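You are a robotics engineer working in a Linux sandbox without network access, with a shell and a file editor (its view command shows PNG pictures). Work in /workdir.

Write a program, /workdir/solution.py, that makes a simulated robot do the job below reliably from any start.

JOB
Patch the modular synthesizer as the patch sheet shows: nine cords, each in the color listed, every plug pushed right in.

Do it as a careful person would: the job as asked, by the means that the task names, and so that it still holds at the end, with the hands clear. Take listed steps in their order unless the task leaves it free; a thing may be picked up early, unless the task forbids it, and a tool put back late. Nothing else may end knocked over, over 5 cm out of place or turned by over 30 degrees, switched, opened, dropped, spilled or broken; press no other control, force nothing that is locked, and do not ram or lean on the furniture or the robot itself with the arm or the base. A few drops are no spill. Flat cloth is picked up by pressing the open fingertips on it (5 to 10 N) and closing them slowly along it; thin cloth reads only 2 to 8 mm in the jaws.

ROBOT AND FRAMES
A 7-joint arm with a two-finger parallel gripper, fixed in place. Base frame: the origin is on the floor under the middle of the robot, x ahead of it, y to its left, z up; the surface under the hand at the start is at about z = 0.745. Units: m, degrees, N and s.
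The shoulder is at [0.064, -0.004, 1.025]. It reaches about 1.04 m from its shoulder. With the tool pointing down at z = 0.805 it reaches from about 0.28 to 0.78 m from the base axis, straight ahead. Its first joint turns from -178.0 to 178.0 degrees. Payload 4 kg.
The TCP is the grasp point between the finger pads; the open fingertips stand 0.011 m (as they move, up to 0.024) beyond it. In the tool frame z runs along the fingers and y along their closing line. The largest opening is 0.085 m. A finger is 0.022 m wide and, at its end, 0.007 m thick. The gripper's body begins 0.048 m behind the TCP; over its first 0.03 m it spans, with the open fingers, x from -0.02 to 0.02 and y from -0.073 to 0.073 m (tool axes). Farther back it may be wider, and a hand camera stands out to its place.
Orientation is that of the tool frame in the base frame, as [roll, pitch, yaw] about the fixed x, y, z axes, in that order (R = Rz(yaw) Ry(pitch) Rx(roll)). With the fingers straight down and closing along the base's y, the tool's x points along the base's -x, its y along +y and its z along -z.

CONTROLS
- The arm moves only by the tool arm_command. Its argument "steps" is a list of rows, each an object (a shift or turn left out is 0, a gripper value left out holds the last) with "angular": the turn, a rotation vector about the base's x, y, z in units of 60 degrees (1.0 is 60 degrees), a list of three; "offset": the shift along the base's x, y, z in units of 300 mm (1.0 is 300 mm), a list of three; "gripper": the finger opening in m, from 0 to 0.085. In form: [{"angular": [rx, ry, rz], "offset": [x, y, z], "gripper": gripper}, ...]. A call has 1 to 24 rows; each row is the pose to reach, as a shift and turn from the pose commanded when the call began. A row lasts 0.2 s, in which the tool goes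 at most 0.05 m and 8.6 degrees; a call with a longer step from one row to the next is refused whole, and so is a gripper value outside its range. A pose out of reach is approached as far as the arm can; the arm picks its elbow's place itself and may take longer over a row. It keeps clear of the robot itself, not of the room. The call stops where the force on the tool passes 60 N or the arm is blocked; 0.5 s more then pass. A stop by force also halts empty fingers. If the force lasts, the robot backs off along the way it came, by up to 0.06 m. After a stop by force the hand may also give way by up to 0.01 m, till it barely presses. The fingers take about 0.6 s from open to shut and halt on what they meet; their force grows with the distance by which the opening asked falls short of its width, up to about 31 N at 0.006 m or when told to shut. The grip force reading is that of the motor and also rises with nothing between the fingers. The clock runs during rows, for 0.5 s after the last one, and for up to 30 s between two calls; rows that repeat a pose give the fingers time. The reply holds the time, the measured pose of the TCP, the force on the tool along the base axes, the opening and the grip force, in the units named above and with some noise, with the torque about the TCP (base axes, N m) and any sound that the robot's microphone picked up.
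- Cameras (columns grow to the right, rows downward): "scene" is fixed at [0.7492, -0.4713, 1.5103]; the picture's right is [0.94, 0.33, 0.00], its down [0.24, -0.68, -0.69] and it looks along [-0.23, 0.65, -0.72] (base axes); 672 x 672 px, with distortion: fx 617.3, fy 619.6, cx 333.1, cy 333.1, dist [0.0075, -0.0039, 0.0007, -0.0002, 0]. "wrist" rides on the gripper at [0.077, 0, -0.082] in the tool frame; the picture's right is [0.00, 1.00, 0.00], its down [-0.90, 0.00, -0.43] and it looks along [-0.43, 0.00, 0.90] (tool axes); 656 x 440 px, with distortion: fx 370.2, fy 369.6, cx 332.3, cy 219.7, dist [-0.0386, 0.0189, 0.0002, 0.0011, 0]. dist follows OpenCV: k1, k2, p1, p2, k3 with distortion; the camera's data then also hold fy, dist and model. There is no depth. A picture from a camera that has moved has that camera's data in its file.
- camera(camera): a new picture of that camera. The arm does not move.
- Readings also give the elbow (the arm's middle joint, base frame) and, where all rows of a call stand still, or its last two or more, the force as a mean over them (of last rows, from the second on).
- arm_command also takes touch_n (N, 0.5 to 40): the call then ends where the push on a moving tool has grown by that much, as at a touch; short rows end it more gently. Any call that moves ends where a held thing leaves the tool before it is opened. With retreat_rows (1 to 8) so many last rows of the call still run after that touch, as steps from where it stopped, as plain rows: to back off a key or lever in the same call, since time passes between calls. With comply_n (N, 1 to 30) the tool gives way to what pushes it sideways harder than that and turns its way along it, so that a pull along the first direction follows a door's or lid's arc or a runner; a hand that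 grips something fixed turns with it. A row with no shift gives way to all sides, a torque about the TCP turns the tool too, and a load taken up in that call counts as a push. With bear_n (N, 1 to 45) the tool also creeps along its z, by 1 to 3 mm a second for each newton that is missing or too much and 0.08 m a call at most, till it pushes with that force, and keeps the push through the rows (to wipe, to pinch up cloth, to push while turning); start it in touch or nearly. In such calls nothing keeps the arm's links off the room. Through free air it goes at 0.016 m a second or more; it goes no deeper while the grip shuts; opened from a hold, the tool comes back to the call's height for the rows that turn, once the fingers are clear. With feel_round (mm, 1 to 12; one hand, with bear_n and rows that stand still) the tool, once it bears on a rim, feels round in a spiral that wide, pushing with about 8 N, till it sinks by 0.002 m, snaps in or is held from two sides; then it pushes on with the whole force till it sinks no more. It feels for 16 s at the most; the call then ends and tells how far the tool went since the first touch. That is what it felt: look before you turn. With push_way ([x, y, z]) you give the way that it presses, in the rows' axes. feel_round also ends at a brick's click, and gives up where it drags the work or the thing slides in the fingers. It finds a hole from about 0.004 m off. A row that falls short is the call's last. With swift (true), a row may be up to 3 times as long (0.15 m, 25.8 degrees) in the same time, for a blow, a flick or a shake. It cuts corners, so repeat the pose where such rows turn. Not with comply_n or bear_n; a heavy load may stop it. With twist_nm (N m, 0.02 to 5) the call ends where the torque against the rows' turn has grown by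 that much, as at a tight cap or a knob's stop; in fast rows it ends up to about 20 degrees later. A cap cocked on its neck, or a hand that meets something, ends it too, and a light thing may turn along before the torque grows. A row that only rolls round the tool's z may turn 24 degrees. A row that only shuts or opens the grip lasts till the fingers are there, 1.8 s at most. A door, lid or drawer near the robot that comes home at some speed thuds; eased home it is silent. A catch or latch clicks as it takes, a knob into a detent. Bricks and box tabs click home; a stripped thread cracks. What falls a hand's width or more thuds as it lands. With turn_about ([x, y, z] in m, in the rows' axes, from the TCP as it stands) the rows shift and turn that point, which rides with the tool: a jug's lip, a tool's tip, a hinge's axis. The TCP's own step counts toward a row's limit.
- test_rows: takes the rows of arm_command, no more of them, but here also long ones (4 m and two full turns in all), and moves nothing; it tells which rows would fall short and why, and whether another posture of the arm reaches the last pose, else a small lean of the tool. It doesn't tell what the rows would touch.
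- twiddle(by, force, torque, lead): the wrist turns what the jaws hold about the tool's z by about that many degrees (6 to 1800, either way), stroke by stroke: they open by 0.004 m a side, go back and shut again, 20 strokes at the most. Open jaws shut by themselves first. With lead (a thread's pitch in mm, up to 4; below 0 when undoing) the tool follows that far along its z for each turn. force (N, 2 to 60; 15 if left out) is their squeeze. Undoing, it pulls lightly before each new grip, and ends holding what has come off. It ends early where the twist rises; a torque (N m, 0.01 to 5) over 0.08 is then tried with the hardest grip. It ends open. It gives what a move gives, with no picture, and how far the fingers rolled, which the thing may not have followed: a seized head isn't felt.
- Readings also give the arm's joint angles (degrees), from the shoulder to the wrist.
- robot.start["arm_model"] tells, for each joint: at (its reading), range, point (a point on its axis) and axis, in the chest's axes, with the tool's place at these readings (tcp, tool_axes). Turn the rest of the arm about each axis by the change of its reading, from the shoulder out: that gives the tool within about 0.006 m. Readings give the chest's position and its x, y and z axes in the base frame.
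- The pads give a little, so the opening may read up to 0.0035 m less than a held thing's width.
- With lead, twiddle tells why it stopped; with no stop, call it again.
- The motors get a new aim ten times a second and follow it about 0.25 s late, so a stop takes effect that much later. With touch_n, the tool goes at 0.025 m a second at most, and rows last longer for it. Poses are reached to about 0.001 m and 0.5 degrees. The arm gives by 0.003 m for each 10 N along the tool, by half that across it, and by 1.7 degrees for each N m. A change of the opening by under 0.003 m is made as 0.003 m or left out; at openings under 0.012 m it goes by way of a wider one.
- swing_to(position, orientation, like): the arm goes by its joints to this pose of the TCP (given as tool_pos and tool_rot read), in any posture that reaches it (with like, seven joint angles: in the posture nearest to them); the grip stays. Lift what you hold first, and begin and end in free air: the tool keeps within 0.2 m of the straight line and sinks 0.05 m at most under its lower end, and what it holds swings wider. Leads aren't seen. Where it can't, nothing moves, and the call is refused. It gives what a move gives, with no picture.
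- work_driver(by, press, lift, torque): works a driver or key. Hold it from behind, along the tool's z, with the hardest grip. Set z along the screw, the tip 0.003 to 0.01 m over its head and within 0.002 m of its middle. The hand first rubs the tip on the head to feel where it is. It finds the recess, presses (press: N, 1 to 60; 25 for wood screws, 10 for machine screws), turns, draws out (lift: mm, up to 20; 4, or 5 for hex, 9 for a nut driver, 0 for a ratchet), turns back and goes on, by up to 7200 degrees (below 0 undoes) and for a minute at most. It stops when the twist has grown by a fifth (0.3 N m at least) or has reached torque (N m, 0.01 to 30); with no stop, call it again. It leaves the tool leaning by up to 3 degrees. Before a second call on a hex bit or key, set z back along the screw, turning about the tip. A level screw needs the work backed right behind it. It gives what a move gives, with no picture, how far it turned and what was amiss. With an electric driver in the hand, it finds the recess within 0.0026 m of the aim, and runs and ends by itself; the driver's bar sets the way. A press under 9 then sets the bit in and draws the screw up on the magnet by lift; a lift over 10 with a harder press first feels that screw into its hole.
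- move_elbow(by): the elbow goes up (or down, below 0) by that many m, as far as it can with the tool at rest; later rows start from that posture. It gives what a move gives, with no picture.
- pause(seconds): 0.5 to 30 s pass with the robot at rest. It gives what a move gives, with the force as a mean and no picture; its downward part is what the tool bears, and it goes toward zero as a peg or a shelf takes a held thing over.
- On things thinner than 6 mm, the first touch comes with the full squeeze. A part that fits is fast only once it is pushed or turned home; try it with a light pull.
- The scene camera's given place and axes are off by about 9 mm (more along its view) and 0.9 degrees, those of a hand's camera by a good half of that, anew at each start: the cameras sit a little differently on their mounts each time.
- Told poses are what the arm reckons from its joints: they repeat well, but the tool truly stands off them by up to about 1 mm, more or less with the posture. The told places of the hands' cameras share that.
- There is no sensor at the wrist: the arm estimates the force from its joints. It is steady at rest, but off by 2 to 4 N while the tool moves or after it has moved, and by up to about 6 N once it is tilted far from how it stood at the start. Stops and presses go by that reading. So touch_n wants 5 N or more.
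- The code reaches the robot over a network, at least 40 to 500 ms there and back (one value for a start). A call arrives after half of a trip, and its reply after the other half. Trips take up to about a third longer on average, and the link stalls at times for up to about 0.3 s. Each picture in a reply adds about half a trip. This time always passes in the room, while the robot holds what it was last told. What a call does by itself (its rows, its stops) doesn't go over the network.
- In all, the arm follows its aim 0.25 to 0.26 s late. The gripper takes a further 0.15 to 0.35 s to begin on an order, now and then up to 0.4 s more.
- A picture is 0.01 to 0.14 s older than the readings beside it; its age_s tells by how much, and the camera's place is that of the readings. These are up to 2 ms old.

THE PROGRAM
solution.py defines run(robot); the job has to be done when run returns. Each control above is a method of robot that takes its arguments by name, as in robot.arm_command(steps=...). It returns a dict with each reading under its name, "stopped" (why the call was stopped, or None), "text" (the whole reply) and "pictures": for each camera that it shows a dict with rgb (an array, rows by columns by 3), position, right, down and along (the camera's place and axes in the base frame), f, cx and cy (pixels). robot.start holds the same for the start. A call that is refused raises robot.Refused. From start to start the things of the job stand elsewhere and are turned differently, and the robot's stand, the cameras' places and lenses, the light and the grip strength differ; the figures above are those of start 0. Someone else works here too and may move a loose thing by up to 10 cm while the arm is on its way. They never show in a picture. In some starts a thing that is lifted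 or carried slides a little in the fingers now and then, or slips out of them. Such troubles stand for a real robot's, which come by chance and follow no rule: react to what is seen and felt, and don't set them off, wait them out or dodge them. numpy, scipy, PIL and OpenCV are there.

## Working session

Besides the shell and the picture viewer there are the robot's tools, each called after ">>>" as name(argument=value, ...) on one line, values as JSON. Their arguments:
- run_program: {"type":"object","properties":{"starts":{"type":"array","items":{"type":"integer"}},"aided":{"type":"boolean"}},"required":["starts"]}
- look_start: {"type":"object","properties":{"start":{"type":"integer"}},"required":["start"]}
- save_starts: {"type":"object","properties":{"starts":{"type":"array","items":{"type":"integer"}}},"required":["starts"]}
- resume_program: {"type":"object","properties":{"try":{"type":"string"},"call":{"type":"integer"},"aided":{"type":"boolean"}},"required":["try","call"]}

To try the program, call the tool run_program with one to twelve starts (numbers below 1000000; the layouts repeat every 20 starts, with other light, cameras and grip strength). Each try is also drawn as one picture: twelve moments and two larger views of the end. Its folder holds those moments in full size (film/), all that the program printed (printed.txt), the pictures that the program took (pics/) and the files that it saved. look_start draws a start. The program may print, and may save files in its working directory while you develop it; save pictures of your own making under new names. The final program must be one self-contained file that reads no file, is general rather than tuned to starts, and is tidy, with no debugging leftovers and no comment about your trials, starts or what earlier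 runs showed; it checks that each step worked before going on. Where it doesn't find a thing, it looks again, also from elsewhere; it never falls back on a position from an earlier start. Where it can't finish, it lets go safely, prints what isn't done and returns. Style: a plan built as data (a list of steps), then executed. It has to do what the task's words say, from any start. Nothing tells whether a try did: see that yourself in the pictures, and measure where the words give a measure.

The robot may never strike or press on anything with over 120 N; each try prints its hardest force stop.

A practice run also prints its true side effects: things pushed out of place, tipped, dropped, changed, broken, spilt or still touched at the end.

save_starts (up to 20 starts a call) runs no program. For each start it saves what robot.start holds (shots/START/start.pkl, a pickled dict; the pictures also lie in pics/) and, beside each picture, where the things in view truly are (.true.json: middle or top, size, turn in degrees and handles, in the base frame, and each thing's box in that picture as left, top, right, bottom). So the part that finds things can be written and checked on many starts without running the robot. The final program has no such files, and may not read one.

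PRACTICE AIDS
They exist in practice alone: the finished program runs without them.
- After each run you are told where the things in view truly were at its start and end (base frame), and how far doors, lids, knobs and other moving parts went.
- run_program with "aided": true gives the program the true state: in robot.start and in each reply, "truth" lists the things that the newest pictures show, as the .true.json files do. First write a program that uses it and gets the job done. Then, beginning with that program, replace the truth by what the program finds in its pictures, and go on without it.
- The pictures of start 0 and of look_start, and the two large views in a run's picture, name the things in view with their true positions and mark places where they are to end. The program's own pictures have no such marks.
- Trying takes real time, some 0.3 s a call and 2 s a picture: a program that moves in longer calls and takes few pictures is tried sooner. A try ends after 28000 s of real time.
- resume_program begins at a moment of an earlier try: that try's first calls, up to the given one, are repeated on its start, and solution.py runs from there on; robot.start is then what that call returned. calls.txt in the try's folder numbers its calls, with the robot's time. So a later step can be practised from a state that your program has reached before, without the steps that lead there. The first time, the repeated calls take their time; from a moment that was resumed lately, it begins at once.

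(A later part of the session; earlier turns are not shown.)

>>> run_program(starts=[63,74,73,76,60,62,64,65,67,72,61,77])

```text
start 63: the program ran to its end; ended at 1673 s after 1404 calls; force stops 0; side effects: none; picture: runs/019_start63/film.png
truly, at the start (base frame, m): yellow synth cord middle [0.391, -0.208, 0.747]; yellow synth plug middle [0.297, -0.226, 0.75], turned 79.0 degrees; yellow synth plug middle [0.31, -0.26, 0.75], turned 36.0 degrees; yellow synth cord middle [0.312, -0.37, 0.748]; yellow synth plug middle [0.223, -0.405, 0.75], turned -56.0 degrees; yellow synth plug middle [0.242, -0.436, 0.75], turned -57.0 degrees; yellow synth cord middle [-0.032, -0.715, 0.747]; yellow synth plug middle [0.001, -0.625, 0.75], turned -2.0 degrees; yellow synth plug middle [0.032, -0.644, 0.75], turned 72.0 degrees; blue synth cord middle [0.257, -0.28, 0.747]; blue synth plug middle [0.184, -0.321, 0.75], turned 142.0 degrees; blue synth plug middle [0.213, -0.343, 0.75], turned -38.0 degrees; blue synth cord middle [-0.111, -0.64, 0.748]; blue synth plug middle [-0.068, -0.554, 0.75], turned 134.0 degrees; blue synth plug middle [-0.039, -0.576, 0.75], turned -37.0 degrees; blue synth cord middle [0.558, -0.32, 0.748]
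truly, at the end (base frame, m): yellow synth cord middle [0.286, -0.519, 0.816]; yellow synth plug middle [0.255, -0.582, 0.806], turned 17.0 degrees; yellow synth plug middle [0.361, -0.477, 0.806], turned 139.0 degrees; yellow synth cord middle [0.41, -0.475, 0.886]; yellow synth plug middle [0.409, -0.43, 0.805], turned 109.0 degrees; yellow synth plug middle [0.38, -0.458, 0.805], turned 128.0 degrees; yellow synth cord middle [0.353, -0.466, 0.832]; yellow synth plug middle [0.382, -0.403, 0.805], turned -80.0 degrees; yellow synth plug middle [0.342, -0.496, 0.806], turned -52.0 degrees; blue synth cord middle [0.249, -0.536, 0.817]; blue synth plug middle [0.322, -0.515, 0.805], turned 139.0 degrees; blue synth plug middle [0.207, -0.629, 0.805], turned -13.0 degrees; blue synth cord middle [0.223, -0.625, 0.886]; blue synth plug middle [0.169, -0.667, 0.805], turned -35.0 degrees; blue synth plug middle [0.229, -0.555, 0.805], turned -45.0 degrees; blue synth cord middle [0.363, -0.491, 0.864]
join WOBBLE: SINE and FILTER: SWEEP in blue: the free end had to be laid out anew
join CLOCK: BAR and WOBBLE: RESET in yellow: the plug gives way in the fingers
all nine cords are patched

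start 74: the program ran to its end; ended at 1931 s after 1488 calls; force stops 0; side effects: none; picture: runs/019_start74/film.png
truly, at the start (base frame, m): yellow synth cord middle [0.102, 0.541, 0.749]; yellow synth plug middle [0.133, 0.452, 0.75], turned -13.0 degrees; yellow synth plug middle [0.166, 0.468, 0.75], turned -36.0 degrees; yellow synth cord middle [0.268, 0.42, 0.749]; yellow synth plug middle [0.321, 0.341, 0.75], turned -136.0 degrees; yellow synth plug middle [0.347, 0.365, 0.75], turned -93.0 degrees; yellow synth cord middle [0.687, 0.039, 0.748]; yellow synth plug middle [0.622, 0.11, 0.75], turned 32.0 degrees; yellow synth plug middle [0.653, 0.129, 0.75], turned -154.0 degrees; blue synth cord middle [0.341, 0.367, 0.748]; blue synth plug middle [0.387, 0.283, 0.75], turned -141.0 degrees; blue synth plug middle [0.415, 0.306, 0.75], turned 40.0 degrees; blue synth cord middle [0.65, -0.043, 0.748]; blue synth plug middle [0.565, 0.002, 0.75], turned 53.0 degrees; blue synth plug middle [0.588, 0.03, 0.75], turned 51.0 degrees; blue synth cord middle [0.212, 0.649, 0.748]
truly, at the end (base frame, m): yellow synth cord middle [0.406, 0.54, 0.874]; yellow synth cord middle [0.493, 0.435, 0.872]; yellow synth plug middle [0.529, 0.366, 0.805], turned -129.0 degrees; yellow synth plug middle [0.423, 0.469, 0.805], turned -116.0 degrees; yellow synth cord middle [0.426, 0.481, 0.833]; yellow synth plug middle [0.442, 0.45, 0.805], turned -21.0 degrees; blue synth cord middle [0.566, 0.341, 0.866]; blue synth plug middle [0.503, 0.339, 0.805], turned -163.0 degrees; blue synth plug middle [0.616, 0.281, 0.805], turned -67.0 degrees; blue synth cord middle [0.54, 0.395, 0.881]; blue synth plug middle [0.578, 0.319, 0.805],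 turned 52.0 degrees; blue synth plug middle [0.461, 0.432, 0.805], turned 29.0 degrees; blue synth cord middle [0.45, 0.466, 0.87]; blue synth plug middle [0.48, 0.413, 0.806], turned -168.0 degrees; blue synth plug middle [0.386, 0.451, 0.806], turned -106.0 degrees; red synth cord middle [0.567, 0.272, 0.817]
join CLOCK: BEAT and STEPS: CLOCK in yellow: the plug gives way in the fingers
join CLOCK: BAR and WOBBLE: RESET in yellow: the arm could not carry the plug all the way
join SHAPE: OUT and LEVEL: GAIN in blue: the plug gives way in the fingers
join SHAPE: OUT and LEVEL: GAIN in blue: the free end had to be laid out anew
all nine cords are patched

start 73: the program ran to its end; ended at 1531 s after 1380 calls; force stops 0; side effects: none; picture: runs/019_start73/film.png
truly, at the start (base frame, m): yellow synth cord middle [0.467, 0.238, 0.748]; yellow synth plug middle [0.478, 0.145, 0.75], turned -170.0 degrees; yellow synth plug middle [0.433, 0.155, 0.75], turned -139.0 degrees; yellow synth cord middle [0.554, 0.119, 0.749]; yellow synth plug middle [0.552, 0.022, 0.75], turned 0.0 degrees; yellow synth plug middle [0.585, 0.03, 0.75], turned 7.0 degrees; yellow synth cord middle [0.603, -0.514, 0.748]; yellow synth plug middle [0.638, -0.424, 0.75], turned -32.0 degrees; yellow synth plug middle [0.669, -0.443, 0.75], turned 142.0 degrees; blue synth cord middle [0.509, 0.112, 0.749]; blue synth plug middle [0.469, 0.023, 0.75], turned 164.0 degrees; blue synth plug middle [0.501, 0.017, 0.75], turned -17.0 degrees; blue synth cord middle [0.479, -0.485, 0.748]; blue synth plug middle [0.459, -0.391, 0.75], turned 3.0 degrees; blue synth plug middle [0.495, -0.39, 0.75], turned 2.0 degrees; blue synth cord middle [0.626, 0.26, 0.749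]
truly, at the end (base frame, m): yellow synth cord middle [0.724, 0.028, 0.823]; yellow synth plug middle [0.686, 0.021, 0.805], turned 173.0 degrees; yellow synth plug middle [0.684, 0.061, 0.806], turned -168.0 degrees; yellow synth cord middle [0.712, -0.085, 0.877]; yellow synth plug middle [0.687, -0.006, 0.806], turned -153.0 degrees; yellow synth plug middle [0.693, -0.155, 0.805], turned -175.0 degrees; yellow synth cord middle [0.701, -0.001, 0.832]; yellow synth plug middle [0.646, 0.059, 0.806], turned -13.0 degrees; yellow synth plug middle [0.688, -0.033, 0.805], turned -106.0 degrees; blue synth cord middle [0.712, -0.207, 0.879]; blue synth plug middle [0.655, -0.156, 0.805], turned 147.0 degrees; blue synth plug middle [0.698, -0.276, 0.805], turned -158.0 degrees; blue synth cord middle [0.691, -0.034, 0.891]; blue synth plug middle [0.69, -0.087, 0.805], turned 17.0 degrees; blue synth plug middle [0.649, 0.006, 0.805], turned -13.0 degrees; blue synth cord middle [0.72, -0.141, 0.866]
join CLOCK: BAR and WOBBLE: RESET in yellow: a cord had to be laid clear first
join CLOCK: BAR and WOBBLE: RESET in yellow: the plug gives way in the fingers
all nine cords are patched

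start 76: the program ran to its end; ended at 1553 s after 1406 calls; force stops 0; side effects: none; picture: runs/019_start76/film.png
truly, at the start (base frame, m): yellow synth cord middle [0.19, 0.455, 0.747]; yellow synth plug middle [0.242, 0.375, 0.75], turned 47.0 degrees; yellow synth plug middle [0.268, 0.4, 0.75], turned 145.0 degrees; yellow synth cord middle [0.432, 0.435, 0.748]; yellow synth plug middle [0.473, 0.349, 0.75], turned 38.0 degrees; yellow synth plug middle [0.502, 0.37, 0.75], turned 37.0 degrees; yellow synth cord middle [0.861, 0.015, 0.748]; yellow synth plug middle [0.788, 0.078, 0.75], turned 39.0 degrees; yellow synth plug middle [0.817, 0.1, 0.75], turned -148.0 degrees; blue synth cord middle [0.331, 0.361, 0.747]; blue synth plug middle [0.397, 0.295, 0.75], turned -125.0 degrees; blue synth plug middle [0.418, 0.325, 0.75], turned 54.0 degrees; blue synth cord middle [0.748, -0.044, 0.748]; blue synth plug middle [0.661, -0.002, 0.75], turned 56.0 degrees; blue synth plug middle [0.683, 0.027, 0.75], turned 54.0 degrees; blue synth cord middle [0.332, 0.628, 0.748]
truly, at the end (base frame, m): yellow synth cord middle [0.636, 0.426, 0.874]; yellow synth plug middle [0.667, 0.348, 0.805], turned 12.0 degrees; yellow synth plug middle [0.565, 0.456, 0.806], turned -127.0 degrees; yellow synth cord middle [0.559, 0.51, 0.888]; yellow synth plug middle [0.519, 0.505, 0.805], turned -134.0 degrees; yellow synth plug middle [0.547, 0.475, 0.805], turned -147.0 degrees; yellow synth cord middle [0.541, 0.492, 0.873]; yellow synth plug middle [0.584, 0.436, 0.806], turned 131.0 degrees; yellow synth plug middle [0.491, 0.479, 0.806], turned 33.0 degrees; blue synth cord middle [0.713, 0.318, 0.862]; blue synth plug middle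 [0.751, 0.26, 0.806], turned -143.0 degrees; blue synth plug middle [0.64, 0.322, 0.806], turned -139.0 degrees; blue synth cord middle [0.591, 0.396, 0.825]; blue synth plug middle [0.528, 0.439, 0.806], turned 42.0 degrees; blue synth plug middle [0.621, 0.397, 0.805], turned -1.0 degrees; blue synth cord middle [0.647, 0.362, 0.832]
join STEPS: GATE and SHAPE: GATE in yellow: the cord had to be laid anew
join CLOCK: BAR and WOBBLE: RESET in yellow: a cord had to be laid clear first
join CLOCK: BAR and WOBBLE: RESET in yellow: a cord had to be laid clear first
join LEVEL: OUT and MAIN: IN in red: the plug has moved in the fingers
all nine cords are patched

start 60: the program ran to its end; ended at 1761 s after 1625 calls; force stops 0; side effects: none; picture: runs/019_start60/film.png
truly, at the start (base frame, m): yellow synth cord middle [0.27, 0.367, 0.747]; yellow synth plug middle [0.295, 0.274, 0.75], turned 25.0 degrees; yellow synth plug middle [0.326, 0.29, 0.75], turned 112.0 degrees; yellow synth cord middle [0.453, 0.229, 0.748]; yellow synth plug middle [0.529, 0.167, 0.75], turned 75.0 degrees; yellow synth plug middle [0.538, 0.202, 0.75], turned -106.0 degrees; yellow synth cord middle [0.818, -0.082, 0.748]; yellow synth plug middle [0.734, -0.036, 0.75], turned 51.0 degrees; yellow synth plug middle [0.756, -0.008, 0.75], turned -132.0 degrees; blue synth cord middle [0.372, 0.237, 0.748]; blue synth plug middle [0.427, 0.162, 0.75], turned -133.0 degrees; blue synth plug middle [0.451, 0.188, 0.75], turned 45.0 degrees; blue synth cord middle [0.771, -0.142, 0.747]; blue synth plug middle [0.692, -0.089, 0.75], turned 132.0 degrees; blue synth plug middle [0.717, -0.063, 0.75], turned 120.0 degrees; blue synth cord middle [0.361, 0.526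, 0.748]
truly, at the end (base frame, m): yellow synth cord middle [0.665, 0.308, 0.854]; yellow synth plug middle [0.686, 0.23, 0.805], turned -131.0 degrees; yellow synth plug middle [0.589, 0.342, 0.806], turned -140.0 degrees; yellow synth cord middle [0.58, 0.419, 0.864]; yellow synth plug middle [0.571, 0.362, 0.806], turned -144.0 degrees; yellow synth plug middle [0.544, 0.393, 0.806], turned -134.0 degrees; yellow synth cord middle [0.582, 0.327, 0.832]; yellow synth plug middle [0.516, 0.368, 0.806], turned 29.0 degrees; yellow synth plug middle [0.606, 0.321, 0.806], turned -25.0 degrees; blue synth cord middle [0.654, 0.23, 0.83]; blue synth plug middle [0.73, 0.179, 0.806], turned -145.0 degrees; blue synth plug middle [0.624, 0.301, 0.805], turned -148.0 degrees; blue synth cord middle [0.713, 0.15, 0.822]; blue synth plug middle [0.657, 0.205, 0.805], turned 44.0 degrees; blue synth plug middle [0.766, 0.138, 0.805], turned -19.0 degrees; blue synth cord middle [0.613, 0.329, 0.888]
join CLOCK: BEAT and STEPS: CLOCK in yellow: the cord had to be laid anew
join CLOCK: BEAT and STEPS: CLOCK in yellow: the fingers did not get hold
join CLOCK: BAR and WOBBLE: RESET in yellow: a cord had to be laid clear first
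all nine cords are patched

start 62: the program ran to its end; ended at 3393 s after 2392 calls; force stops 0; side effects: none; picture: runs/019_start62/film.png
truly, at the start (base frame, m): yellow synth cord middle [0.14, 0.385, 0.748]; yellow synth plug middle [0.217, 0.328, 0.75], turned 66.0 degrees; yellow synth plug middle [0.233, 0.36, 0.75], turned 65.0 degrees; yellow synth cord middle [0.408, 0.259, 0.748]; yellow synth plug middle [0.468, 0.184, 0.75], turned 51.0 degrees; yellow synth plug middle [0.491, 0.211, 0.75], turned 50.0 degrees; yellow synth cord middle [0.817, -0.095, 0.748]; yellow synth plug middle [0.733, -0.048, 0.75], turned 50.0 degrees; yellow synth plug middle [0.756, -0.02, 0.75], turned -136.0 degrees; blue synth cord middle [0.285, 0.229, 0.748]; blue synth plug middle [0.335, 0.147, 0.75], turned -139.0 degrees; blue synth plug middle [0.362, 0.171, 0.75], turned 42.0 degrees; blue synth cord middle [0.724, -0.182, 0.748]; blue synth plug middle [0.665, -0.107, 0.75], turned 29.0 degrees; blue synth plug middle [0.697, -0.09, 0.75], turned 27.0 degrees; blue synth cord middle [0.319, 0.52, 0.748]
truly, at the end (base frame, m): yellow synth cord middle [0.452, 0.414, 0.87]; yellow synth plug middle [0.446, 0.387, 0.805], turned -148.0 degrees; yellow synth plug middle [0.471, 0.355, 0.805], turned -3.0 degrees; yellow synth cord middle [0.515, 0.271, 0.83]; yellow synth plug middle [0.487, 0.333, 0.806], turned -121.0 degrees; yellow synth plug middle [0.577, 0.215, 0.805], turned -72.0 degrees; yellow synth cord middle [0.479, 0.365, 0.885]; yellow synth plug middle [0.503, 0.312, 0.805], turned 43.0 degrees; yellow synth plug middle [0.416, 0.364, 0.806], turned 69.0 degrees; blue synth cord middle [0.578, 0.241, 0.837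]; blue synth plug middle [0.618, 0.161, 0.805], turned -127.0 degrees; blue synth plug middle [0.52, 0.29, 0.805], turned -151.0 degrees; blue synth cord middle [0.5, 0.319, 0.871]; blue synth plug middle [0.448, 0.321, 0.806], turned 42.0 degrees; blue synth plug middle [0.536, 0.269, 0.805], turned 78.0 degrees; blue synth cord middle [0.596, 0.16, 0.862]
join CLOCK: BAR and WOBBLE: RESET in yellow: a cord had to be laid clear first
join STEPS: PITCH and TONE: PITCH in blue: the plug gives way in the fingers
join STEPS: PITCH and TONE: PITCH in blue: the cord had to be laid anew
join LEVEL: OUT and MAIN: IN in red: the plug does not stand in the jack
join LEVEL: OUT and MAIN: IN in red: the plug is no longer where it was
join LEVEL: OUT and MAIN: IN in red: no red cord can be taken
join LEVEL: OUT and MAIN: IN in red: a cord had to be laid clear first
join LEVEL: OUT and MAIN: IN in red: the plug slipped from the fingers
join LEVEL: OUT and MAIN: IN in red: the plug slipped from the fingers
join LEVEL: OUT and MAIN: IN in red: the plug is no longer where it was
join LEVEL: OUT and MAIN: IN in red: the fingers did not get hold
join LEVEL: OUT and MAIN: IN in red: the plug slipped from the fingers
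join LEVEL: OUT and MAIN: IN in red: the plug slipped from the fingers
join LEVEL: OUT and MAIN: IN in red: the fingers did not get hold
join LEVEL: OUT and MAIN: IN in red: the fingers did not get hold
join LEVEL: OUT and MAIN: IN in red: the plug does not stand in the jack
join LEVEL: OUT and MAIN: IN in red: the plug is no longer where it was
join LEVEL: OUT and MAIN: IN in red: the plug slipped from the fingers
join LEVEL: OUT and MAIN: IN in red: the plug slipped from the fingers
join LEVEL: OUT and MAIN: IN in red: the panel is not where it was
join LEVEL: OUT and MAIN: IN in red: the plug slipped from the fingers
join LEVEL: OUT and MAIN: IN in red: the plug cannot be gripped
join LEVEL: OUT and MAIN: IN in red: the plug is not to be made out where it was
join LEVEL: OUT and MAIN: IN in red: the plug is not to be made out where it was
join LEVEL: OUT and MAIN: IN in red: a cord had to be laid clear first
join LEVEL: OUT and MAIN: IN in red: the plug does not stand in the jack
join LEVEL: OUT and MAIN: IN in red: no red cord can be taken
join LEVEL: OUT and MAIN: IN in red: no red cord can be taken
join LEVEL: OUT and MAIN: IN in red: no red cord can be taken
join LEVEL: OUT and MAIN: IN in red: no red cord can be taken
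join LEVEL: OUT and MAIN: IN in red: no red cord can be taken
not done: join LEVEL: OUT and MAIN: IN in red

start 64: the program ran to its end; ended at 1907 s after 1297 calls; force stops 0; side effects: none; picture: runs/019_start64/film.png
truly, at the start (base frame, m): yellow synth cord middle [0.218, 0.408, 0.747]; yellow synth plug middle [0.304, 0.365, 0.75], turned 151.0 degrees; yellow synth plug middle [0.314, 0.4, 0.75], turned 75.0 degrees; yellow synth cord middle [0.474, 0.361, 0.748]; yellow synth plug middle [0.506, 0.271, 0.75], turned 33.0 degrees; yellow synth plug middle [0.537, 0.289, 0.75], turned 31.0 degrees; yellow synth cord middle [0.839, -0.008, 0.748]; yellow synth plug middle [0.75, 0.028, 0.75], turned 58.0 degrees; yellow synth plug middle [0.769, 0.058, 0.75], turned -129.0 degrees; blue synth cord middle [0.351, 0.317, 0.747]; blue synth plug middle [0.387, 0.231, 0.75], turned -143.0 degrees; blue synth plug middle [0.416, 0.252, 0.75], turned 36.0 degrees; blue synth cord middle [0.644, 0.013, 0.748]; blue synth plug middle [0.562, 0.064, 0.75], turned 49.0 degrees; blue synth plug middle [0.587, 0.091, 0.75], turned 47.0 degrees; blue synth cord middle [0.448, 0.665, 0.748]
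truly, at the end (base frame, m): yellow synth cord middle [0.631, 0.374, 0.828]; yellow synth plug middle [0.597, 0.437, 0.805], turned -135.0 degrees; yellow synth plug middle [0.694, 0.324, 0.805], turned -94.0 degrees; yellow synth cord middle [0.574, 0.52, 0.863]; yellow synth plug middle [0.553, 0.488, 0.805], turned -164.0 degrees; yellow synth plug middle [0.58, 0.458, 0.805], turned -22.0 degrees; yellow synth cord middle [0.569, 0.475, 0.866]; yellow synth plug middle [0.615, 0.416, 0.805], turned 112.0 degrees; yellow synth plug middle [0.525, 0.464, 0.805], turned 30.0 degrees; blue synth cord middle [0.68, 0.338, 0.83]; blue synth plug middle [0.737, 0.273, 0.805], turned -141.0 degrees; blue synth plug middle [0.632, 0.396, 0.805], turned -139.0 degrees; blue synth cord middle [0.734, 0.288, 0.887]; blue synth plug middle [0.772, 0.232, 0.805], turned 60.0 degrees; blue synth plug middle [0.665, 0.299, 0.806], turned 40.0 degrees; blue synth cord middle [0.643, 0.399, 0.834]
join CLOCK: BAR and WOBBLE: RESET in yellow: a cord had to be laid clear first
join STEPS: PITCH and TONE: PITCH in blue: a cord had to be laid clear first
join STEPS: PITCH and TONE: PITCH in blue: the plug has moved in the fingers
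all nine cords are patched

start 65: the program ran to its end; ended at 1756 s after 1157 calls; force stops 0; side effects: none; picture: runs/019_start65/film.png
truly, at the start (base frame, m): yellow synth cord middle [0.17, 0.442, 0.748]; yellow synth plug middle [0.237, 0.373, 0.75], turned 58.0 degrees; yellow synth plug middle [0.257, 0.402, 0.75], turned -127.0 degrees; yellow synth cord middle [0.36, 0.379, 0.748]; yellow synth plug middle [0.426, 0.31, 0.75], turned 53.0 degrees; yellow synth plug middle [0.445, 0.337, 0.75], turned 54.0 degrees; yellow synth cord middle [0.772, 0.043, 0.748]; yellow synth plug middle [0.711, 0.117, 0.75], turned 29.0 degrees; yellow synth plug middle [0.743, 0.134, 0.75], turned -158.0 degrees; blue synth cord middle [0.306, 0.367, 0.749]; blue synth plug middle [0.327, 0.271, 0.75], turned -160.0 degrees; blue synth plug middle [0.357, 0.287, 0.75], turned -157.0 degrees; blue synth cord middle [0.662, -0.045, 0.748]; blue synth plug middle [0.572, -0.011, 0.75], turned 60.0 degrees; blue synth plug middle [0.591, 0.019, 0.75], turned 59.0 degrees; blue synth cord middle [0.27, 0.65, 0.748]
truly, at the end (base frame, m): yellow synth cord middle [0.485, 0.547, 0.874]; yellow synth plug middle [0.478, 0.496, 0.806], turned -156.0 degrees; yellow synth plug middle [0.449, 0.525, 0.805], turned -152.0 degrees; yellow synth cord middle [0.537, 0.405, 0.821]; yellow synth plug middle [0.602, 0.372, 0.806], turned -129.0 degrees; yellow synth plug middle [0.497, 0.477, 0.805], turned -134.0 degrees; yellow synth cord middle [0.5, 0.49, 0.834]; yellow synth plug middle [0.422, 0.498, 0.806], turned 51.0 degrees; yellow synth plug middle [0.516, 0.458, 0.805], turned -23.0 degrees; blue synth cord middle [0.612, 0.4, 0.883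]; blue synth plug middle [0.535, 0.439, 0.805], turned -144.0 degrees; blue synth plug middle [0.649, 0.324, 0.806], turned -124.0 degrees; blue synth cord middle [0.526, 0.424, 0.826]; blue synth plug middle [0.46, 0.46, 0.806], turned 37.0 degrees; blue synth plug middle [0.554, 0.42, 0.805], turned -16.0 degrees; blue synth cord middle [0.64, 0.337, 0.87]
join CLOCK: BEAT and STEPS: CLOCK in yellow: the fingers did not get hold
all nine cords are patched

start 67: the program ran to its end; ended at 3709 s after 2751 calls; force stops 0; side effects: none; picture: runs/019_start67/film.png
truly, at the start (base frame, m): yellow synth cord middle [0.163, 0.472, 0.748]; yellow synth plug middle [0.224, 0.398, 0.75], turned 52.0 degrees; yellow synth plug middle [0.247, 0.426, 0.75], turned 51.0 degrees; yellow synth cord middle [0.362, 0.455, 0.748]; yellow synth plug middle [0.404, 0.369, 0.75], turned 39.0 degrees; yellow synth plug middle [0.433, 0.39, 0.75], turned 37.0 degrees; yellow synth cord middle [0.711, 0.007, 0.749]; yellow synth plug middle [0.655, 0.085, 0.75], turned 24.0 degrees; yellow synth plug middle [0.685, 0.1, 0.75], turned 25.0 degrees; blue synth cord middle [0.267, 0.337, 0.748]; blue synth plug middle [0.338, 0.272, 0.75], turned -123.0 degrees; blue synth plug middle [0.357, 0.302, 0.75], turned 58.0 degrees; blue synth cord middle [0.725, -0.038, 0.748]; blue synth plug middle [0.629, -0.035, 0.75], turned 75.0 degrees; blue synth plug middle [0.637, 0.001, 0.751], turned -45.0 degrees; blue synth cord middle [0.313, 0.703, 0.748]
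truly, at the end (base frame, m): yellow synth cord middle [0.544, 0.391, 0.825]; yellow synth plug middle [0.503, 0.465, 0.805], turned -131.0 degrees; yellow synth plug middle [0.604, 0.356, 0.806], turned -101.0 degrees; yellow synth cord middle [0.501, 0.524, 0.883]; yellow synth plug middle [0.457, 0.514, 0.806], turned -116.0 degrees; yellow synth plug middle [0.484, 0.484, 0.805], turned -133.0 degrees; yellow synth cord middle [0.506, 0.474, 0.834]; yellow synth plug middle [0.429, 0.488, 0.806], turned 60.0 degrees; yellow synth plug middle [0.521, 0.445, 0.805], turned -15.0 degrees; blue synth cord middle [0.566, 0.356, 0.828]; blue synth plug middle [0.539, 0.425, 0.805], turned -126.0 degrees; blue synth plug middle [0.649, 0.306, 0.805], turned -12.0 degrees; blue synth cord middle [0.526, 0.466, 0.875]; blue synth plug middle [0.466, 0.449, 0.805], turned -151.0 degrees; blue synth plug middle [0.558, 0.405, 0.805], turned -142.0 degrees; blue synth cord middle [0.642, 0.328, 0.868]
join WOBBLE: SINE and FILTER: SWEEP in blue: the plug gives way in the fingers
join LEVEL: IN and FILTER: OUT in red: the panel is not where it was
join LEVEL: IN and FILTER: OUT in red: the plug gives way in the fingers
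join LEVEL: IN and FILTER: OUT in red: the cord had to be laid anew
join LEVEL: IN and FILTER: OUT in red: the cord had to be laid anew
join LEVEL: IN and FILTER: OUT in red: the cord had to be laid anew
join LEVEL: IN and FILTER: OUT in red: the plug does not stand in the jack
join LEVEL: IN and FILTER: OUT in red: the cord had to be laid anew
join LEVEL: IN and FILTER: OUT in red: the cord had to be laid anew
join LEVEL: IN and FILTER: OUT in red: the free end had to be laid out anew
join LEVEL: IN and FILTER: OUT in red: the cord had to be laid anew
join LEVEL: IN and FILTER: OUT in red: the cord had to be laid anew
join LEVEL: IN and FILTER: OUT in red: the cord had to be laid anew
join LEVEL: IN and FILTER: OUT in red: the cord had to be laid anew
join LEVEL: IN and FILTER: OUT in red: the cord had to be laid anew
join STEPS: PITCH and TONE: PITCH in blue: there is no place to put the plug down
join STEPS: PITCH and TONE: PITCH in blue: the free end had to be laid out anew
join LEVEL: IN and FILTER: OUT in red: the plug cannot be reached to be pulled out
join LEVEL: IN and FILTER: OUT in red: the plug cannot be reached to be pulled out
join LEVEL: IN and FILTER: OUT in red: the plug cannot be reached to be pulled out
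join LEVEL: IN and FILTER: OUT in red: the plug cannot be reached to be pulled out
join LEVEL: IN and FILTER: OUT in red: the plug cannot be reached to be pulled out
join LEVEL: IN and FILTER: OUT in red: the plug cannot be reached to be pulled out
join LEVEL: IN and FILTER: OUT in red: the plug cannot be reached to be pulled out
join LEVEL: IN and FILTER: OUT in red: the plug cannot be reached to be pulled out
join LEVEL: IN and FILTER: OUT in red: the plug cannot be reached to be pulled out
join LEVEL: IN and FILTER: OUT in red: the plug cannot be reached to be pulled out
join LEVEL: IN and FILTER: OUT in red: the plug cannot be reached to be pulled out
join LEVEL: IN and FILTER: OUT in red: the plug cannot be reached to be pulled out
join LEVEL: IN and FILTER: OUT in red: the plug cannot be reached to be pulled out
join LEVEL: IN and FILTER: OUT in red: the plug cannot be reached to be pulled out
not done: join LEVEL: IN and FILTER: OUT in red

start 72: the program ran to its end; ended at 1838 s after 1303 calls; force stops 0; side effects: none; picture: runs/019_start72/film.png
truly, at the start (base frame, m): yellow synth cord middle [0.167, 0.406, 0.748]; yellow synth plug middle [0.25, 0.358, 0.75], turned 73.0 degrees; yellow synth plug middle [0.262, 0.392, 0.75], turned 71.0 degrees; yellow synth cord middle [0.362, 0.335, 0.748]; yellow synth plug middle [0.42, 0.259, 0.75], turned 50.0 degrees; yellow synth plug middle [0.444, 0.286, 0.75], turned 49.0 degrees; yellow synth cord middle [0.903, 0.049, 0.748]; yellow synth plug middle [0.811, 0.077, 0.75], turned 62.0 degrees; yellow synth plug middle [0.828, 0.109, 0.75], turned -124.0 degrees; blue synth cord middle [0.323, 0.26, 0.748]; blue synth plug middle [0.37, 0.176, 0.75], turned -141.0 degrees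; blue synth plug middle [0.398, 0.199, 0.75], turned 40.0 degrees; blue synth cord middle [0.745, -0.045, 0.748]; blue synth plug middle [0.65, -0.036, 0.75], turned 76.0 degrees; blue synth plug middle [0.66, -0.002, 0.75], turned 74.0 degrees; blue synth cord middle [0.376, 0.655, 0.748]
truly, at the end (base frame, m): yellow synth cord middle [0.541, 0.336, 0.83]; yellow synth plug middle [0.503, 0.408, 0.805], turned -126.0 degrees; yellow synth plug middle [0.605, 0.301, 0.805], turned -84.0 degrees; yellow synth cord middle [0.478, 0.488, 0.867]; yellow synth plug middle [0.456, 0.457, 0.805], turned -163.0 degrees; yellow synth plug middle [0.484, 0.428, 0.805], turned -5.0 degrees; yellow synth cord middle [0.484, 0.442, 0.874]; yellow synth plug middle [0.521, 0.389, 0.805], turned 130.0 degrees; yellow synth plug middle [0.428, 0.431, 0.806], turned 51.0 degrees; blue synth cord middle [0.65, 0.274, 0.868]; blue synth plug middle [0.689, 0.213, 0.805], turned -138.0 degrees; blue synth plug middle [0.578, 0.275, 0.806], turned -138.0 degrees; blue synth cord middle [0.52, 0.411, 0.858]; blue synth plug middle [0.466, 0.392, 0.805], turned 18.0 degrees; blue synth plug middle [0.558, 0.35, 0.805], turned 41.0 degrees; blue synth cord middle [0.572, 0.308, 0.831]
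join CLOCK: BAR and WOBBLE: RESET in yellow: a cord had to be laid clear first
join LEVEL: OUT and MAIN: IN in red: the plug does not stand in the jack
join LEVEL: OUT and MAIN: IN in red: the free end had to be laid out anew
join LEVEL: OUT and MAIN: IN in red: the free end had to be laid out anew
all nine cords are patched

start 61: the program ran to its end; ended at 1989 s after 1770 calls; force stops 0; side effects: none; picture: runs/019_start61/film.png
truly, at the start (base frame, m): yellow synth cord middle [0.235, 0.468, 0.748]; yellow synth plug middle [0.284, 0.386, 0.75], turned 43.0 degrees; yellow synth plug middle [0.311, 0.409, 0.75], turned 42.0 degrees; yellow synth cord middle [0.496, 0.387, 0.748]; yellow synth plug middle [0.504, 0.292, 0.75], turned 16.0 degrees; yellow synth plug middle [0.539, 0.301, 0.75], turned -160.0 degrees; yellow synth cord middle [0.892, 0.015, 0.748]; yellow synth plug middle [0.846, 0.099, 0.75], turned 18.0 degrees; yellow synth plug middle [0.881, 0.11, 0.75], turned -169.0 degrees; blue synth cord middle [0.366, 0.309, 0.748]; blue synth plug middle [0.421, 0.23, 0.75], turned -135.0 degrees; blue synth plug middle [0.446, 0.256, 0.75], turned 46.0 degrees; blue synth cord middle [0.785, -0.032, 0.747]; blue synth plug middle [0.71, 0.027, 0.75], turned 62.0 degrees; blue synth plug middle [0.737, 0.051, 0.75], turned 101.0 degrees; blue synth cord middle [0.423, 0.644, 0.748]
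truly, at the end (base frame, m): yellow synth cord middle [0.596, 0.483, 0.871]; yellow synth plug middle [0.576, 0.439, 0.805], turned -168.0 degrees; yellow synth plug middle [0.549, 0.469, 0.805], turned -155.0 degrees; yellow synth cord middle [0.677, 0.382, 0.871]; yellow synth plug middle [0.594, 0.419, 0.806], turned -147.0 degrees; yellow synth plug middle [0.692, 0.308, 0.805], turned -148.0 degrees; yellow synth cord middle [0.588, 0.446, 0.886]; yellow synth plug middle [0.612, 0.399, 0.806], turned 61.0 degrees; yellow synth plug middle [0.52, 0.444, 0.805], turned 41.0 degrees; blue synth cord middle [0.667, 0.312, 0.832]; blue synth plug middle [0.63, 0.379, 0.806], turned -129.0 degrees; blue synth plug middle [0.737, 0.257, 0.805], turned -68.0 degrees; blue synth cord middle [0.72, 0.228, 0.824]; blue synth plug middle [0.664, 0.283, 0.805], turned 38.0 degrees; blue synth plug middle [0.773, 0.217, 0.805], turned -22.0 degrees; blue synth cord middle [0.611, 0.417, 0.866]
join CLOCK: BAR and WOBBLE: RESET in yellow: a cord had to be laid clear first
join CLOCK: BAR and WOBBLE: RESET in yellow: a cord had to be laid clear first
join CLOCK: BAR and WOBBLE: RESET in yellow: the fingers did not get hold
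join CLOCK: BAR and WOBBLE: RESET in yellow: a cord had to be laid clear first
join SHAPE: OUT and LEVEL: GAIN in blue: the fingers did not get hold
all nine cords are patched

start 77: the program ran to its end; ended at 1731 s after 1418 calls; force stops 0; side effects: none; picture: runs/019_start77/film.png
truly, at the start (base frame, m): yellow synth cord middle [0.207, 0.629, 0.748]; yellow synth plug middle [0.256, 0.546, 0.75], turned 45.0 degrees; yellow synth plug middle [0.283, 0.57, 0.75], turned 44.0 degrees; yellow synth cord middle [0.443, 0.435, 0.748]; yellow synth plug middle [0.453, 0.34, 0.75], turned 19.0 degrees; yellow synth plug middle [0.488, 0.35, 0.75], turned 17.0 degrees; yellow synth cord middle [0.778, 0.084, 0.748]; yellow synth plug middle [0.683, 0.098, 0.75], turned 71.0 degrees; yellow synth plug middle [0.695, 0.132, 0.75], turned -30.0 degrees; blue synth cord middle [0.365, 0.354, 0.748]; blue synth plug middle [0.394, 0.262, 0.75], turned -153.0 degrees; blue synth plug middle [0.426, 0.279, 0.75], turned 28.0 degrees; blue synth cord middle [0.691, -0.047, 0.748]; blue synth plug middle [0.62, 0.017, 0.75], turned 40.0 degrees; blue synth plug middle [0.648, 0.039, 0.75], turned 38.0 degrees; blue synth cord middle [0.309, 0.651, 0.748]
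truly, at the end (base frame, m): yellow synth cord middle [0.589, 0.399, 0.828]; yellow synth plug middle [0.55, 0.465, 0.805], turned -137.0 degrees; yellow synth plug middle [0.65, 0.355, 0.806], turned -88.0 degrees; yellow synth cord middle [0.551, 0.534, 0.85]; yellow synth plug middle [0.532, 0.485, 0.805], turned 96.0 degrees; yellow synth plug middle [0.505, 0.515, 0.806], turned -147.0 degrees; yellow synth cord middle [0.544, 0.506, 0.857]; yellow synth plug middle [0.477, 0.49, 0.806], turned 97.0 degrees; yellow synth plug middle [0.568, 0.445, 0.805], turned -4.0 degrees; blue synth cord middle [0.632, 0.372, 0.83]; blue synth plug middle [0.586, 0.425, 0.805], turned -133.0 degrees; blue synth plug middle [0.695, 0.305, 0.805], turned -94.0 degrees; blue synth cord middle [0.691, 0.319, 0.888]; blue synth plug middle [0.731, 0.265, 0.805], turned 55.0 degrees; blue synth plug middle [0.621, 0.33, 0.806], turned 42.0 degrees; blue synth cord middle [0.567, 0.467, 0.862]
join CLOCK: BEAT and STEPS: CLOCK in yellow: the plug slipped from the fingers
join CLOCK: BEAT and STEPS: CLOCK in yellow: a cord had to be laid clear first
join CLOCK: BEAT and STEPS: CLOCK in yellow: the plug gives way in the fingers
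join LEVEL: IN and FILTER: OUT in red: the plug gives way in the fingers
all nine cords are patched
```

```bash
cd /workdir; cat dev/ctx.sh; grep -n -E "^(TROUBLE|RESULT|UNPLUG|STEP)|overhang" runs/019_start62/log.txt | tail -n 105 | cut -c1-140 | head -70
```

```text
#!/bin/bash
# ctx.sh run start "trouble text" [nth] : the log of that attempt without the motion lines
f=/workdir/runs/$(printf %03d $1)_start$2/log.txt
awk -v pat="$3" -v nth="${4:-1}" '/^STEP/{buf=""} {buf=buf $0 "\n"} /^TROUBLE/ && $0 ~ pat {n++; if(n==nth){printf "%s", buf; exit}}' $f | tr -s ' ' | grep -vE "${SKIP:-^ (#|push|panel moved)}" | cut -c1-${W:-220}
1468:  hover overhang 0.0
1515:RESULT LEVEL: GAIN NO SNAP (1.8, 0) load 20.9 surface 0.0012
1541:RESULT2 LEVEL: GAIN snap load 15.6 0.0065 0.0068
1550:STEP put a blue plug into STEPS: PITCH 1
1578:  overhang True 0.0
1596:  hover overhang 0.0
1626:RESULT STEPS: PITCH snap (0, 0) load 14.2 surface None
1633:STEP put a blue plug into TONE: PITCH 2
1665:  overhang True 0.0005
1678:  hover overhang 0.0
1732:TROUBLE the plug gives way in the fingers 
1741:STEP put a blue plug into TONE: PITCH 2
1779:UNPLUG STEPS: PITCH 0.0092 0.0178
1799:  hover overhang 0.0
1827:RESULT STEPS: PITCH snap (0, 0) load 14.2 surface None
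1834:TROUBLE the cord had to be laid anew 
1847:STEP put a blue plug into TONE: PITCH 2
1870:  overhang True 0.0
1883:  hover overhang 0.0
1921:RESULT TONE: PITCH NO SNAP (0, 0) load 20.3 surface None
1948:RESULT2 TONE: PITCH snap load 17.4 0.0065 0.0065
1957:STEP put a red plug into LEVEL: OUT 1
2012:  overhang True 0.0005
2029:  hover overhang 0.0035
2072:RESULT LEVEL: OUT NO SNAP (0, 0) load 20.5 surface None
2082:RESULT2 LEVEL: OUT NO SNAP load 0.0 0.0 0.0
2093:RESULT2 LEVEL: OUT NO SNAP load 0.0 0.0 0.0
2104:RESULT2 LEVEL: OUT NO SNAP load 0.0 0.0 0.0
2112:TROUBLE the plug does not stand in the jack 
2120:STEP put a red plug into LEVEL: OUT 1
2154:TROUBLE the plug is no longer where it was 
2162:STEP put a red plug into LEVEL: OUT 1
2192:TROUBLE no red cord can be taken 
2200:STEP put a red plug into LEVEL: OUT 1
2236:  overhang False 0.0015
2246:TROUBLE a cord had to be laid clear first 
2258:STEP put a red plug into LEVEL: OUT 1
2282:  overhang True 0.0005
2289:TROUBLE the plug slipped from the fingers 
2297:STEP put a red plug into LEVEL: OUT 1
2334:  overhang True 0.002
2348:TROUBLE the plug slipped from the fingers 
2357:STEP put a red plug into LEVEL: OUT 1
2390:TROUBLE the plug is no longer where it was 
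2398:STEP put a red plug into LEVEL: OUT 1
2421:TROUBLE the fingers did not get hold 
2429:STEP put a red plug into LEVEL: OUT 1
2456:  overhang True 0.001
2463:TROUBLE the plug slipped from the fingers 
2476:STEP put a red plug into LEVEL: OUT 1
2517:  overhang True 0.0
2525:TROUBLE the plug slipped from the fingers 
2538:STEP put a red plug into LEVEL: OUT 1
2582:TROUBLE the fingers did not get hold 
2591:STEP put a red plug into LEVEL: OUT 1
2624:TROUBLE the fingers did not get hold 
2633:STEP put a red plug into LEVEL: OUT 1
2657:  overhang True 0.0005
2674:  hover overhang 0.001
2705:RESULT LEVEL: OUT NO SNAP (0, 0) load 11.5 surface None
2715:RESULT2 LEVEL: OUT NO SNAP load 0.0 0.0 0.0
2726:RESULT2 LEVEL: OUT NO SNAP load 0.0 0.0 0.0
2737:RESULT2 LEVEL: OUT NO SNAP load 0.0 0.0 0.0
2745:TROUBLE the plug does not stand in the jack 
2753:STEP put a red plug into LEVEL: OUT 1
2791:TROUBLE the plug is no longer where it was 
2835:STEP put a red plug into LEVEL: OUT 1
2862:  overhang True 0.0005
2870:TROUBLE the plug slipped from the fingers 
2879:STEP put a red plug into LEVEL: OUT 1
```

View /workdir/runs/019_start62/film.png

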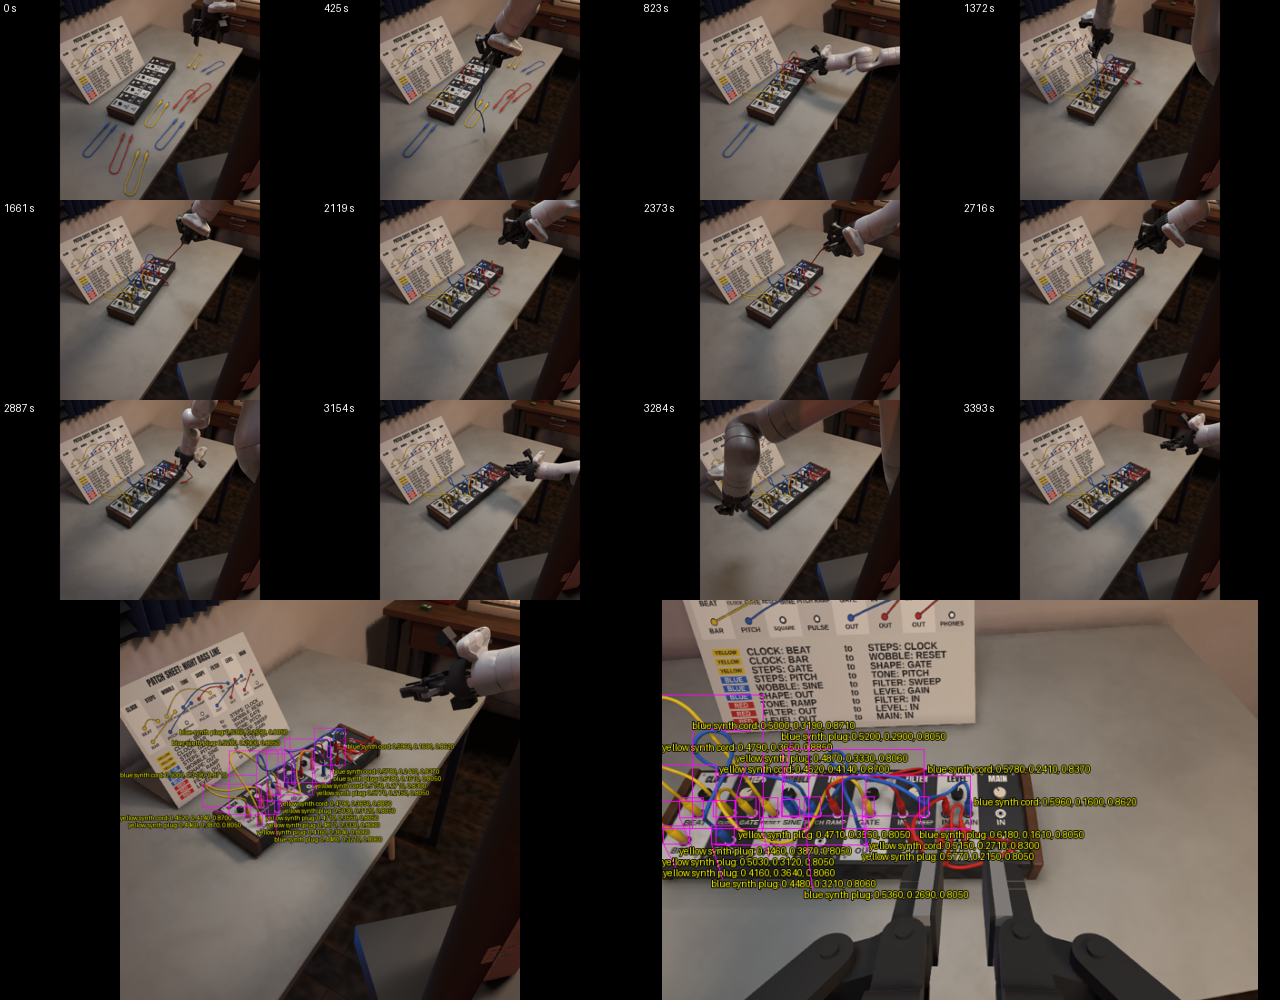

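```bash
cd /workdir; sed -n 2005,2112p runs/019_start62/log.txt | tr -s ' ' | cut -c1-175 | grep -v "rows1 " | head -80
```

```text
 free fit [1290, 1292, 1294] gaps [-0.9 1.7 11.9] tilt -25.4 misfit 0.23 spread 48
 take [ 121. -149. -44.] [ 0.27 -0.88 -0.4 ] misfit 0.24 near 0.17 68 1 [-0.14 -0.37 0.92] 0.0
 #1295 rows4 t=1648.6 w=3196 [0.6151, 0.0837, 0.779] [ 0.7 0. -0.2] F [1.0, 0.7, -2.2] 0.016 [ 7 50 -2 81 1 48 61]
 #1297 look [0.7 0.2 0.4] [-0.1 0.1 -0.1]
 held [-0.0135 -0.0005 0.0275] [-0.9261 0.0027 0.3772] 0.0092 30.0
 #1298 rows3 t=1651.3 w=3202 [0.6123, 0.0761, 0.8185] [0.1 0. 0. ] F [1.9, 1.5, -1.5] 0.0092 [ 6 46 -2 81 1 52 61]
 overhang True 0.0005
 paths 240 ok 50 best margin 38.8651
 #1299 test every row is in reach
 path 60 0.5 36.3954 8.9099
 landing [-0.0527 -0.1795 -0.0508] 0.4189
 #1300 rows24 t=1657.5 w=3222 [0.5671, 0.0733, 1.0971] [-0.3 -0.3 -1.3] F [3.6, -0.6, -1.7] 0.0092 [-21 8 -29 99 -1 41 138]
 #1301 rows12 t=1660.5 w=3231 [0.4541, 0.1174, 1.0971] [ 0. 0.1 -1.3] F [4.8, -0.3, -4.3] 0.0092 [-19 -9 -30 113 -9 42 137]
 #1302 scene
 #1303 rows14 t=1664.4 w=3243 [0.5883, 0.1144, 0.9783] [-0.7 0. -0.1] F [1.8, 0.7, -1.8] 0.0092 [ -9 19 -25 110 19 21 115]
 #1304 rows18 t=1668.6 w=3257 [0.6774, 0.1347, 0.8626] [0.2 0.1 0.1] F [3.8, -1.5, -3.3] 0.0092 [-50 82 -70 105 -25 -1 112]
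 #1305 scene
 #1306 rows3 t=1670.1 w=3264 [0.6765, 0.1345, 0.8483] [-0.7 -0.1 -0.2] F [3.1, -1.1, -3.6] 0.0092 [-50 84 -69 104 -24 -2 112]
 #1307 look [-0.9 -0.4 -0.8] [-0.3 -0.2 -0.1]
 panel moved [-0.7763 -0.4132 -0.4062] 1 0.981
 #1308 rows3 t=1671.6 w=3271 [0.6772, 0.1345, 0.8398] [0.6 0. 0.1] F [2.8, -1.1, -2.6] 0.0092 [-50 85 -69 104 -23 -1 112]
 #1309 look [0.5 0.1 0.2] [ 0.3 0.2 -0.1]
 panel moved [-0.6189 -0.3777 -0.2286] 1 0.9882
 hover overhang 0.0035
 push [-0.1 -2.4 4.4] [-0. -1. -0.6] [ 2.8 1.6 -3.1] 0.0092
 push [-0.2 -0.6 2.7] [-0.2 -0.3 -0.3] [ 2.8 1.6 -2.7] 0.0092
 push [-0.2 -0.8 0.5] [-0.3 -0.8 -0.5] [ 2.6 1. -2.4] 0.0092
 push [-0.2 0. -0.9] [-0.3 -0.3 0.1] [ 2.8 0.7 -2.2] 0.0092
 push [-0.3 0.2 -3. ] [-0.5 -0.2 -0. ] [ 2.8 1.1 -2. ] 0.0092
 push [ 0.5 0.2 -5. ] [ 0.1 -0. -0. ] [ 3.2 0.9 -1.9] 0.0092
 push [ 0.5 0.4 -6.8] [0.4 0.2 0.2] [ 3.1 0.8 -2.5] 0.0092
 push [ 0.3 0.1 -9.2] [ 0.4 0.1 -0.2] [ 2.9 1.7 -2.7] 0.0092
 push [-0.2 -0.3 -1.5] [ 0.1 -0.2 0.2] [ 3.4 1.5 -2.7] 0.0092
 push [ 0. -0.2 -3.6] [ 0.3 -0.3 0.2] [ 3.1 1.6 -3. ] 0.0092
 push [-0.3 -0.1 -5. ] [-0. -0.2 0.8] [ 3.2 1.5 -1.5] 0.0092
 push [-0.4 -0.2 -5.1] [-0.3 -0.3 2.7] [3.6 1.1 1.7] 0.0092
 push [-0.5 -0. -5.4] [-0.3 0.1 4.4] [3.3 0.8 3.4] 0.0092
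 push [-0.4 0.2 -5.3] [-0.2 0.6 6.4] [2.2 1.6 7.2] 0.0092
 push [-0.4 0.1 -5.4] [-0.2 1. 8.4] [ 2.3 1.4 10.3] 0.0092
 #1325 rows10 t=1687.5 w=3316 [0.6784, 0.1365, 0.8181] [-0.1 0.4 8.1] F [2.7, -0.6, 10.3] 0.0092 [-50 89 -69 103 -20 -2 113]
 push [-0.4 -0.2 -5.4] [-0.2 1.1 10.3] [ 1.9 1. 13.4] 0.0092
 #1327 rows10 t=1691.0 w=3324 [0.6785, 0.1368, 0.8178] [0.1 0.8 9.7] F [2.2, -0.5, 13.6] 0.0092 [-50 89 -69 103 -20 -2 113]
 push [-0.4 0.1 -5.7] [-0.1 1.8 12. ] [ 1.7 0.8 16.3] 0.0092
 #1329 rows10 t=1694.5 w=3334 [0.6785, 0.137, 0.8173] [ 0.3 1.2 11.1] F [2.0, -0.4, 14.9] 0.0092 [-50 89 -68 103 -19 -2 112]
 push [-0.4 0.1 -6.3] [-0.1 2.2 13.5] [ 2.5 3.9 17.4] 0.0092
 #1331 rows10 t=1698.0 w=3345 [0.6787, 0.1369, 0.8161] [ 0.6 1.5 11.9] F [4.2, 1.4, 15.6] 0.0092 [-49 88 -68 103 -19 -2 112]
 push [-0.5 0.2 -8. ] [-0. 2.7 13.8] [ 2.5 3.3 17.9] 0.0092
RESULT LEVEL: OUT NO SNAP (0, 0) load 20.5 surface None
 #1333 rows3 t=1700.1 w=3349 [0.6783, 0.1369, 0.8156] [-0.3 -0. 0. ] F [1.8, 0.2, -2.4] 0.0092 [-50 89 -68 103 -18 -2 112]
 #1335 look [ 0. -0.6 0.1] [-0.1 -0.1 0.1]
 #1336 rows6 t=1703.8 w=3354 [0.6806, 0.1404, 0.8418] [-0.5 0.1 -0.2] F [2.3, -1.9, -2.8] 0.0163 [-52 94 -73 103 -16 -2 113]
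 #1337 look [-0.5 0.3 -0.5] [-0. 0.2 -0.2]
 #1338 rows2 t=1705.1 w=3355 [0.6816, 0.1403, 0.8418] [ 0.6 0.2 -0.5] F [2.6, -2.2, -2.5] 0.0163 [-52 94 -73 103 -16 -1 113]
 relief 0.0
 #1340 look [ 0.5 0.2 -0. ] [-0.1 -0.3 0.3]
RESULT2 LEVEL: OUT NO SNAP load 0.0 0.0 0.0
 #1341 look [ 0.5 0.2 -0. ] [-0.1 -0.3 0.3]
 #1344 look [ 0. -0. -0.] [-0. -0. -0.]
 #1345 rows3 t=1710.4 w=3362 [0.6817, 0.1404, 0.8461] [0.7 0.3 0.7] F [2.8, -1.9, -2.9] 0.016 [-52 93 -73 103 -16 -1 113]
 #1346 look [0.4 0.1 0.3] [-0.1 -0.3 0.3]
 #1347 rows2 t=1711.7 w=3365 [0.6804, 0.1405, 0.8454] [-0.9 0.2 -0.4] F [3.8, -1.8, -2.8] 0.016 [-52 93 -73 104 -16 -2 112]
 relief 0.0
 #1349 look [-0.6 0.5 -0.2] [-0. 0.2 -0.2]
RESULT2 LEVEL: OUT NO SNAP load 0.0 0.0 0.0
 #1350 look [-0.5 0.5 -0.2] [-0. 0.2 -0.2]
 #1353 look [ 0. 0. -0.] [-0. 0. -0.]
 #1354 rows4 t=1717.3 w=3373 [0.6806, 0.1405, 0.8386] [-0.4 0.4 -0.5] F [5.0, -1.6, -3.1] 0.016 [-52 94 -73 103 -15 -2 112]
 #1355 look [-0.6 0.6 -0.2] [ 0. 0.2 -0.2]
 #1356 rows2 t=1718.5 w=3374 [0.6814, 0.139, 0.8388] [ 0.2 -0.9 -0. ] F [4.8, -1.4, -3.2] 0.016 [-52 94 -73 103 -15 -1 112]
 relief 0.0
 #1358 look [ 0.3 -0.9 -0. ] [-0. 0.2 -0.2]
RESULT2 LEVEL: OUT NO SNAP load 0.0 0.0 0.0
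 #1359 look [ 0.3 -0.9 -0. ] [-0. 0.2 -0.2]
 #1362 look [ 0.8 -1.2 -0.1] [-0. 0. 0.]
 #1363 rows5 t=1724.3 w=3380 [0.6393, 0.0857, 0.888] [-1. 0.6 -0.5] F [3.7, -1.4, -3.9] 0.016 [-61 86 -73 110 -16 3 109]
 #1364 look [-1. 0.2 -0.5] [-0. 0. -0.]
CHECK LEVEL: OUT [1.] [1.]
TROUBLE the plug does not stand in the jack 
```

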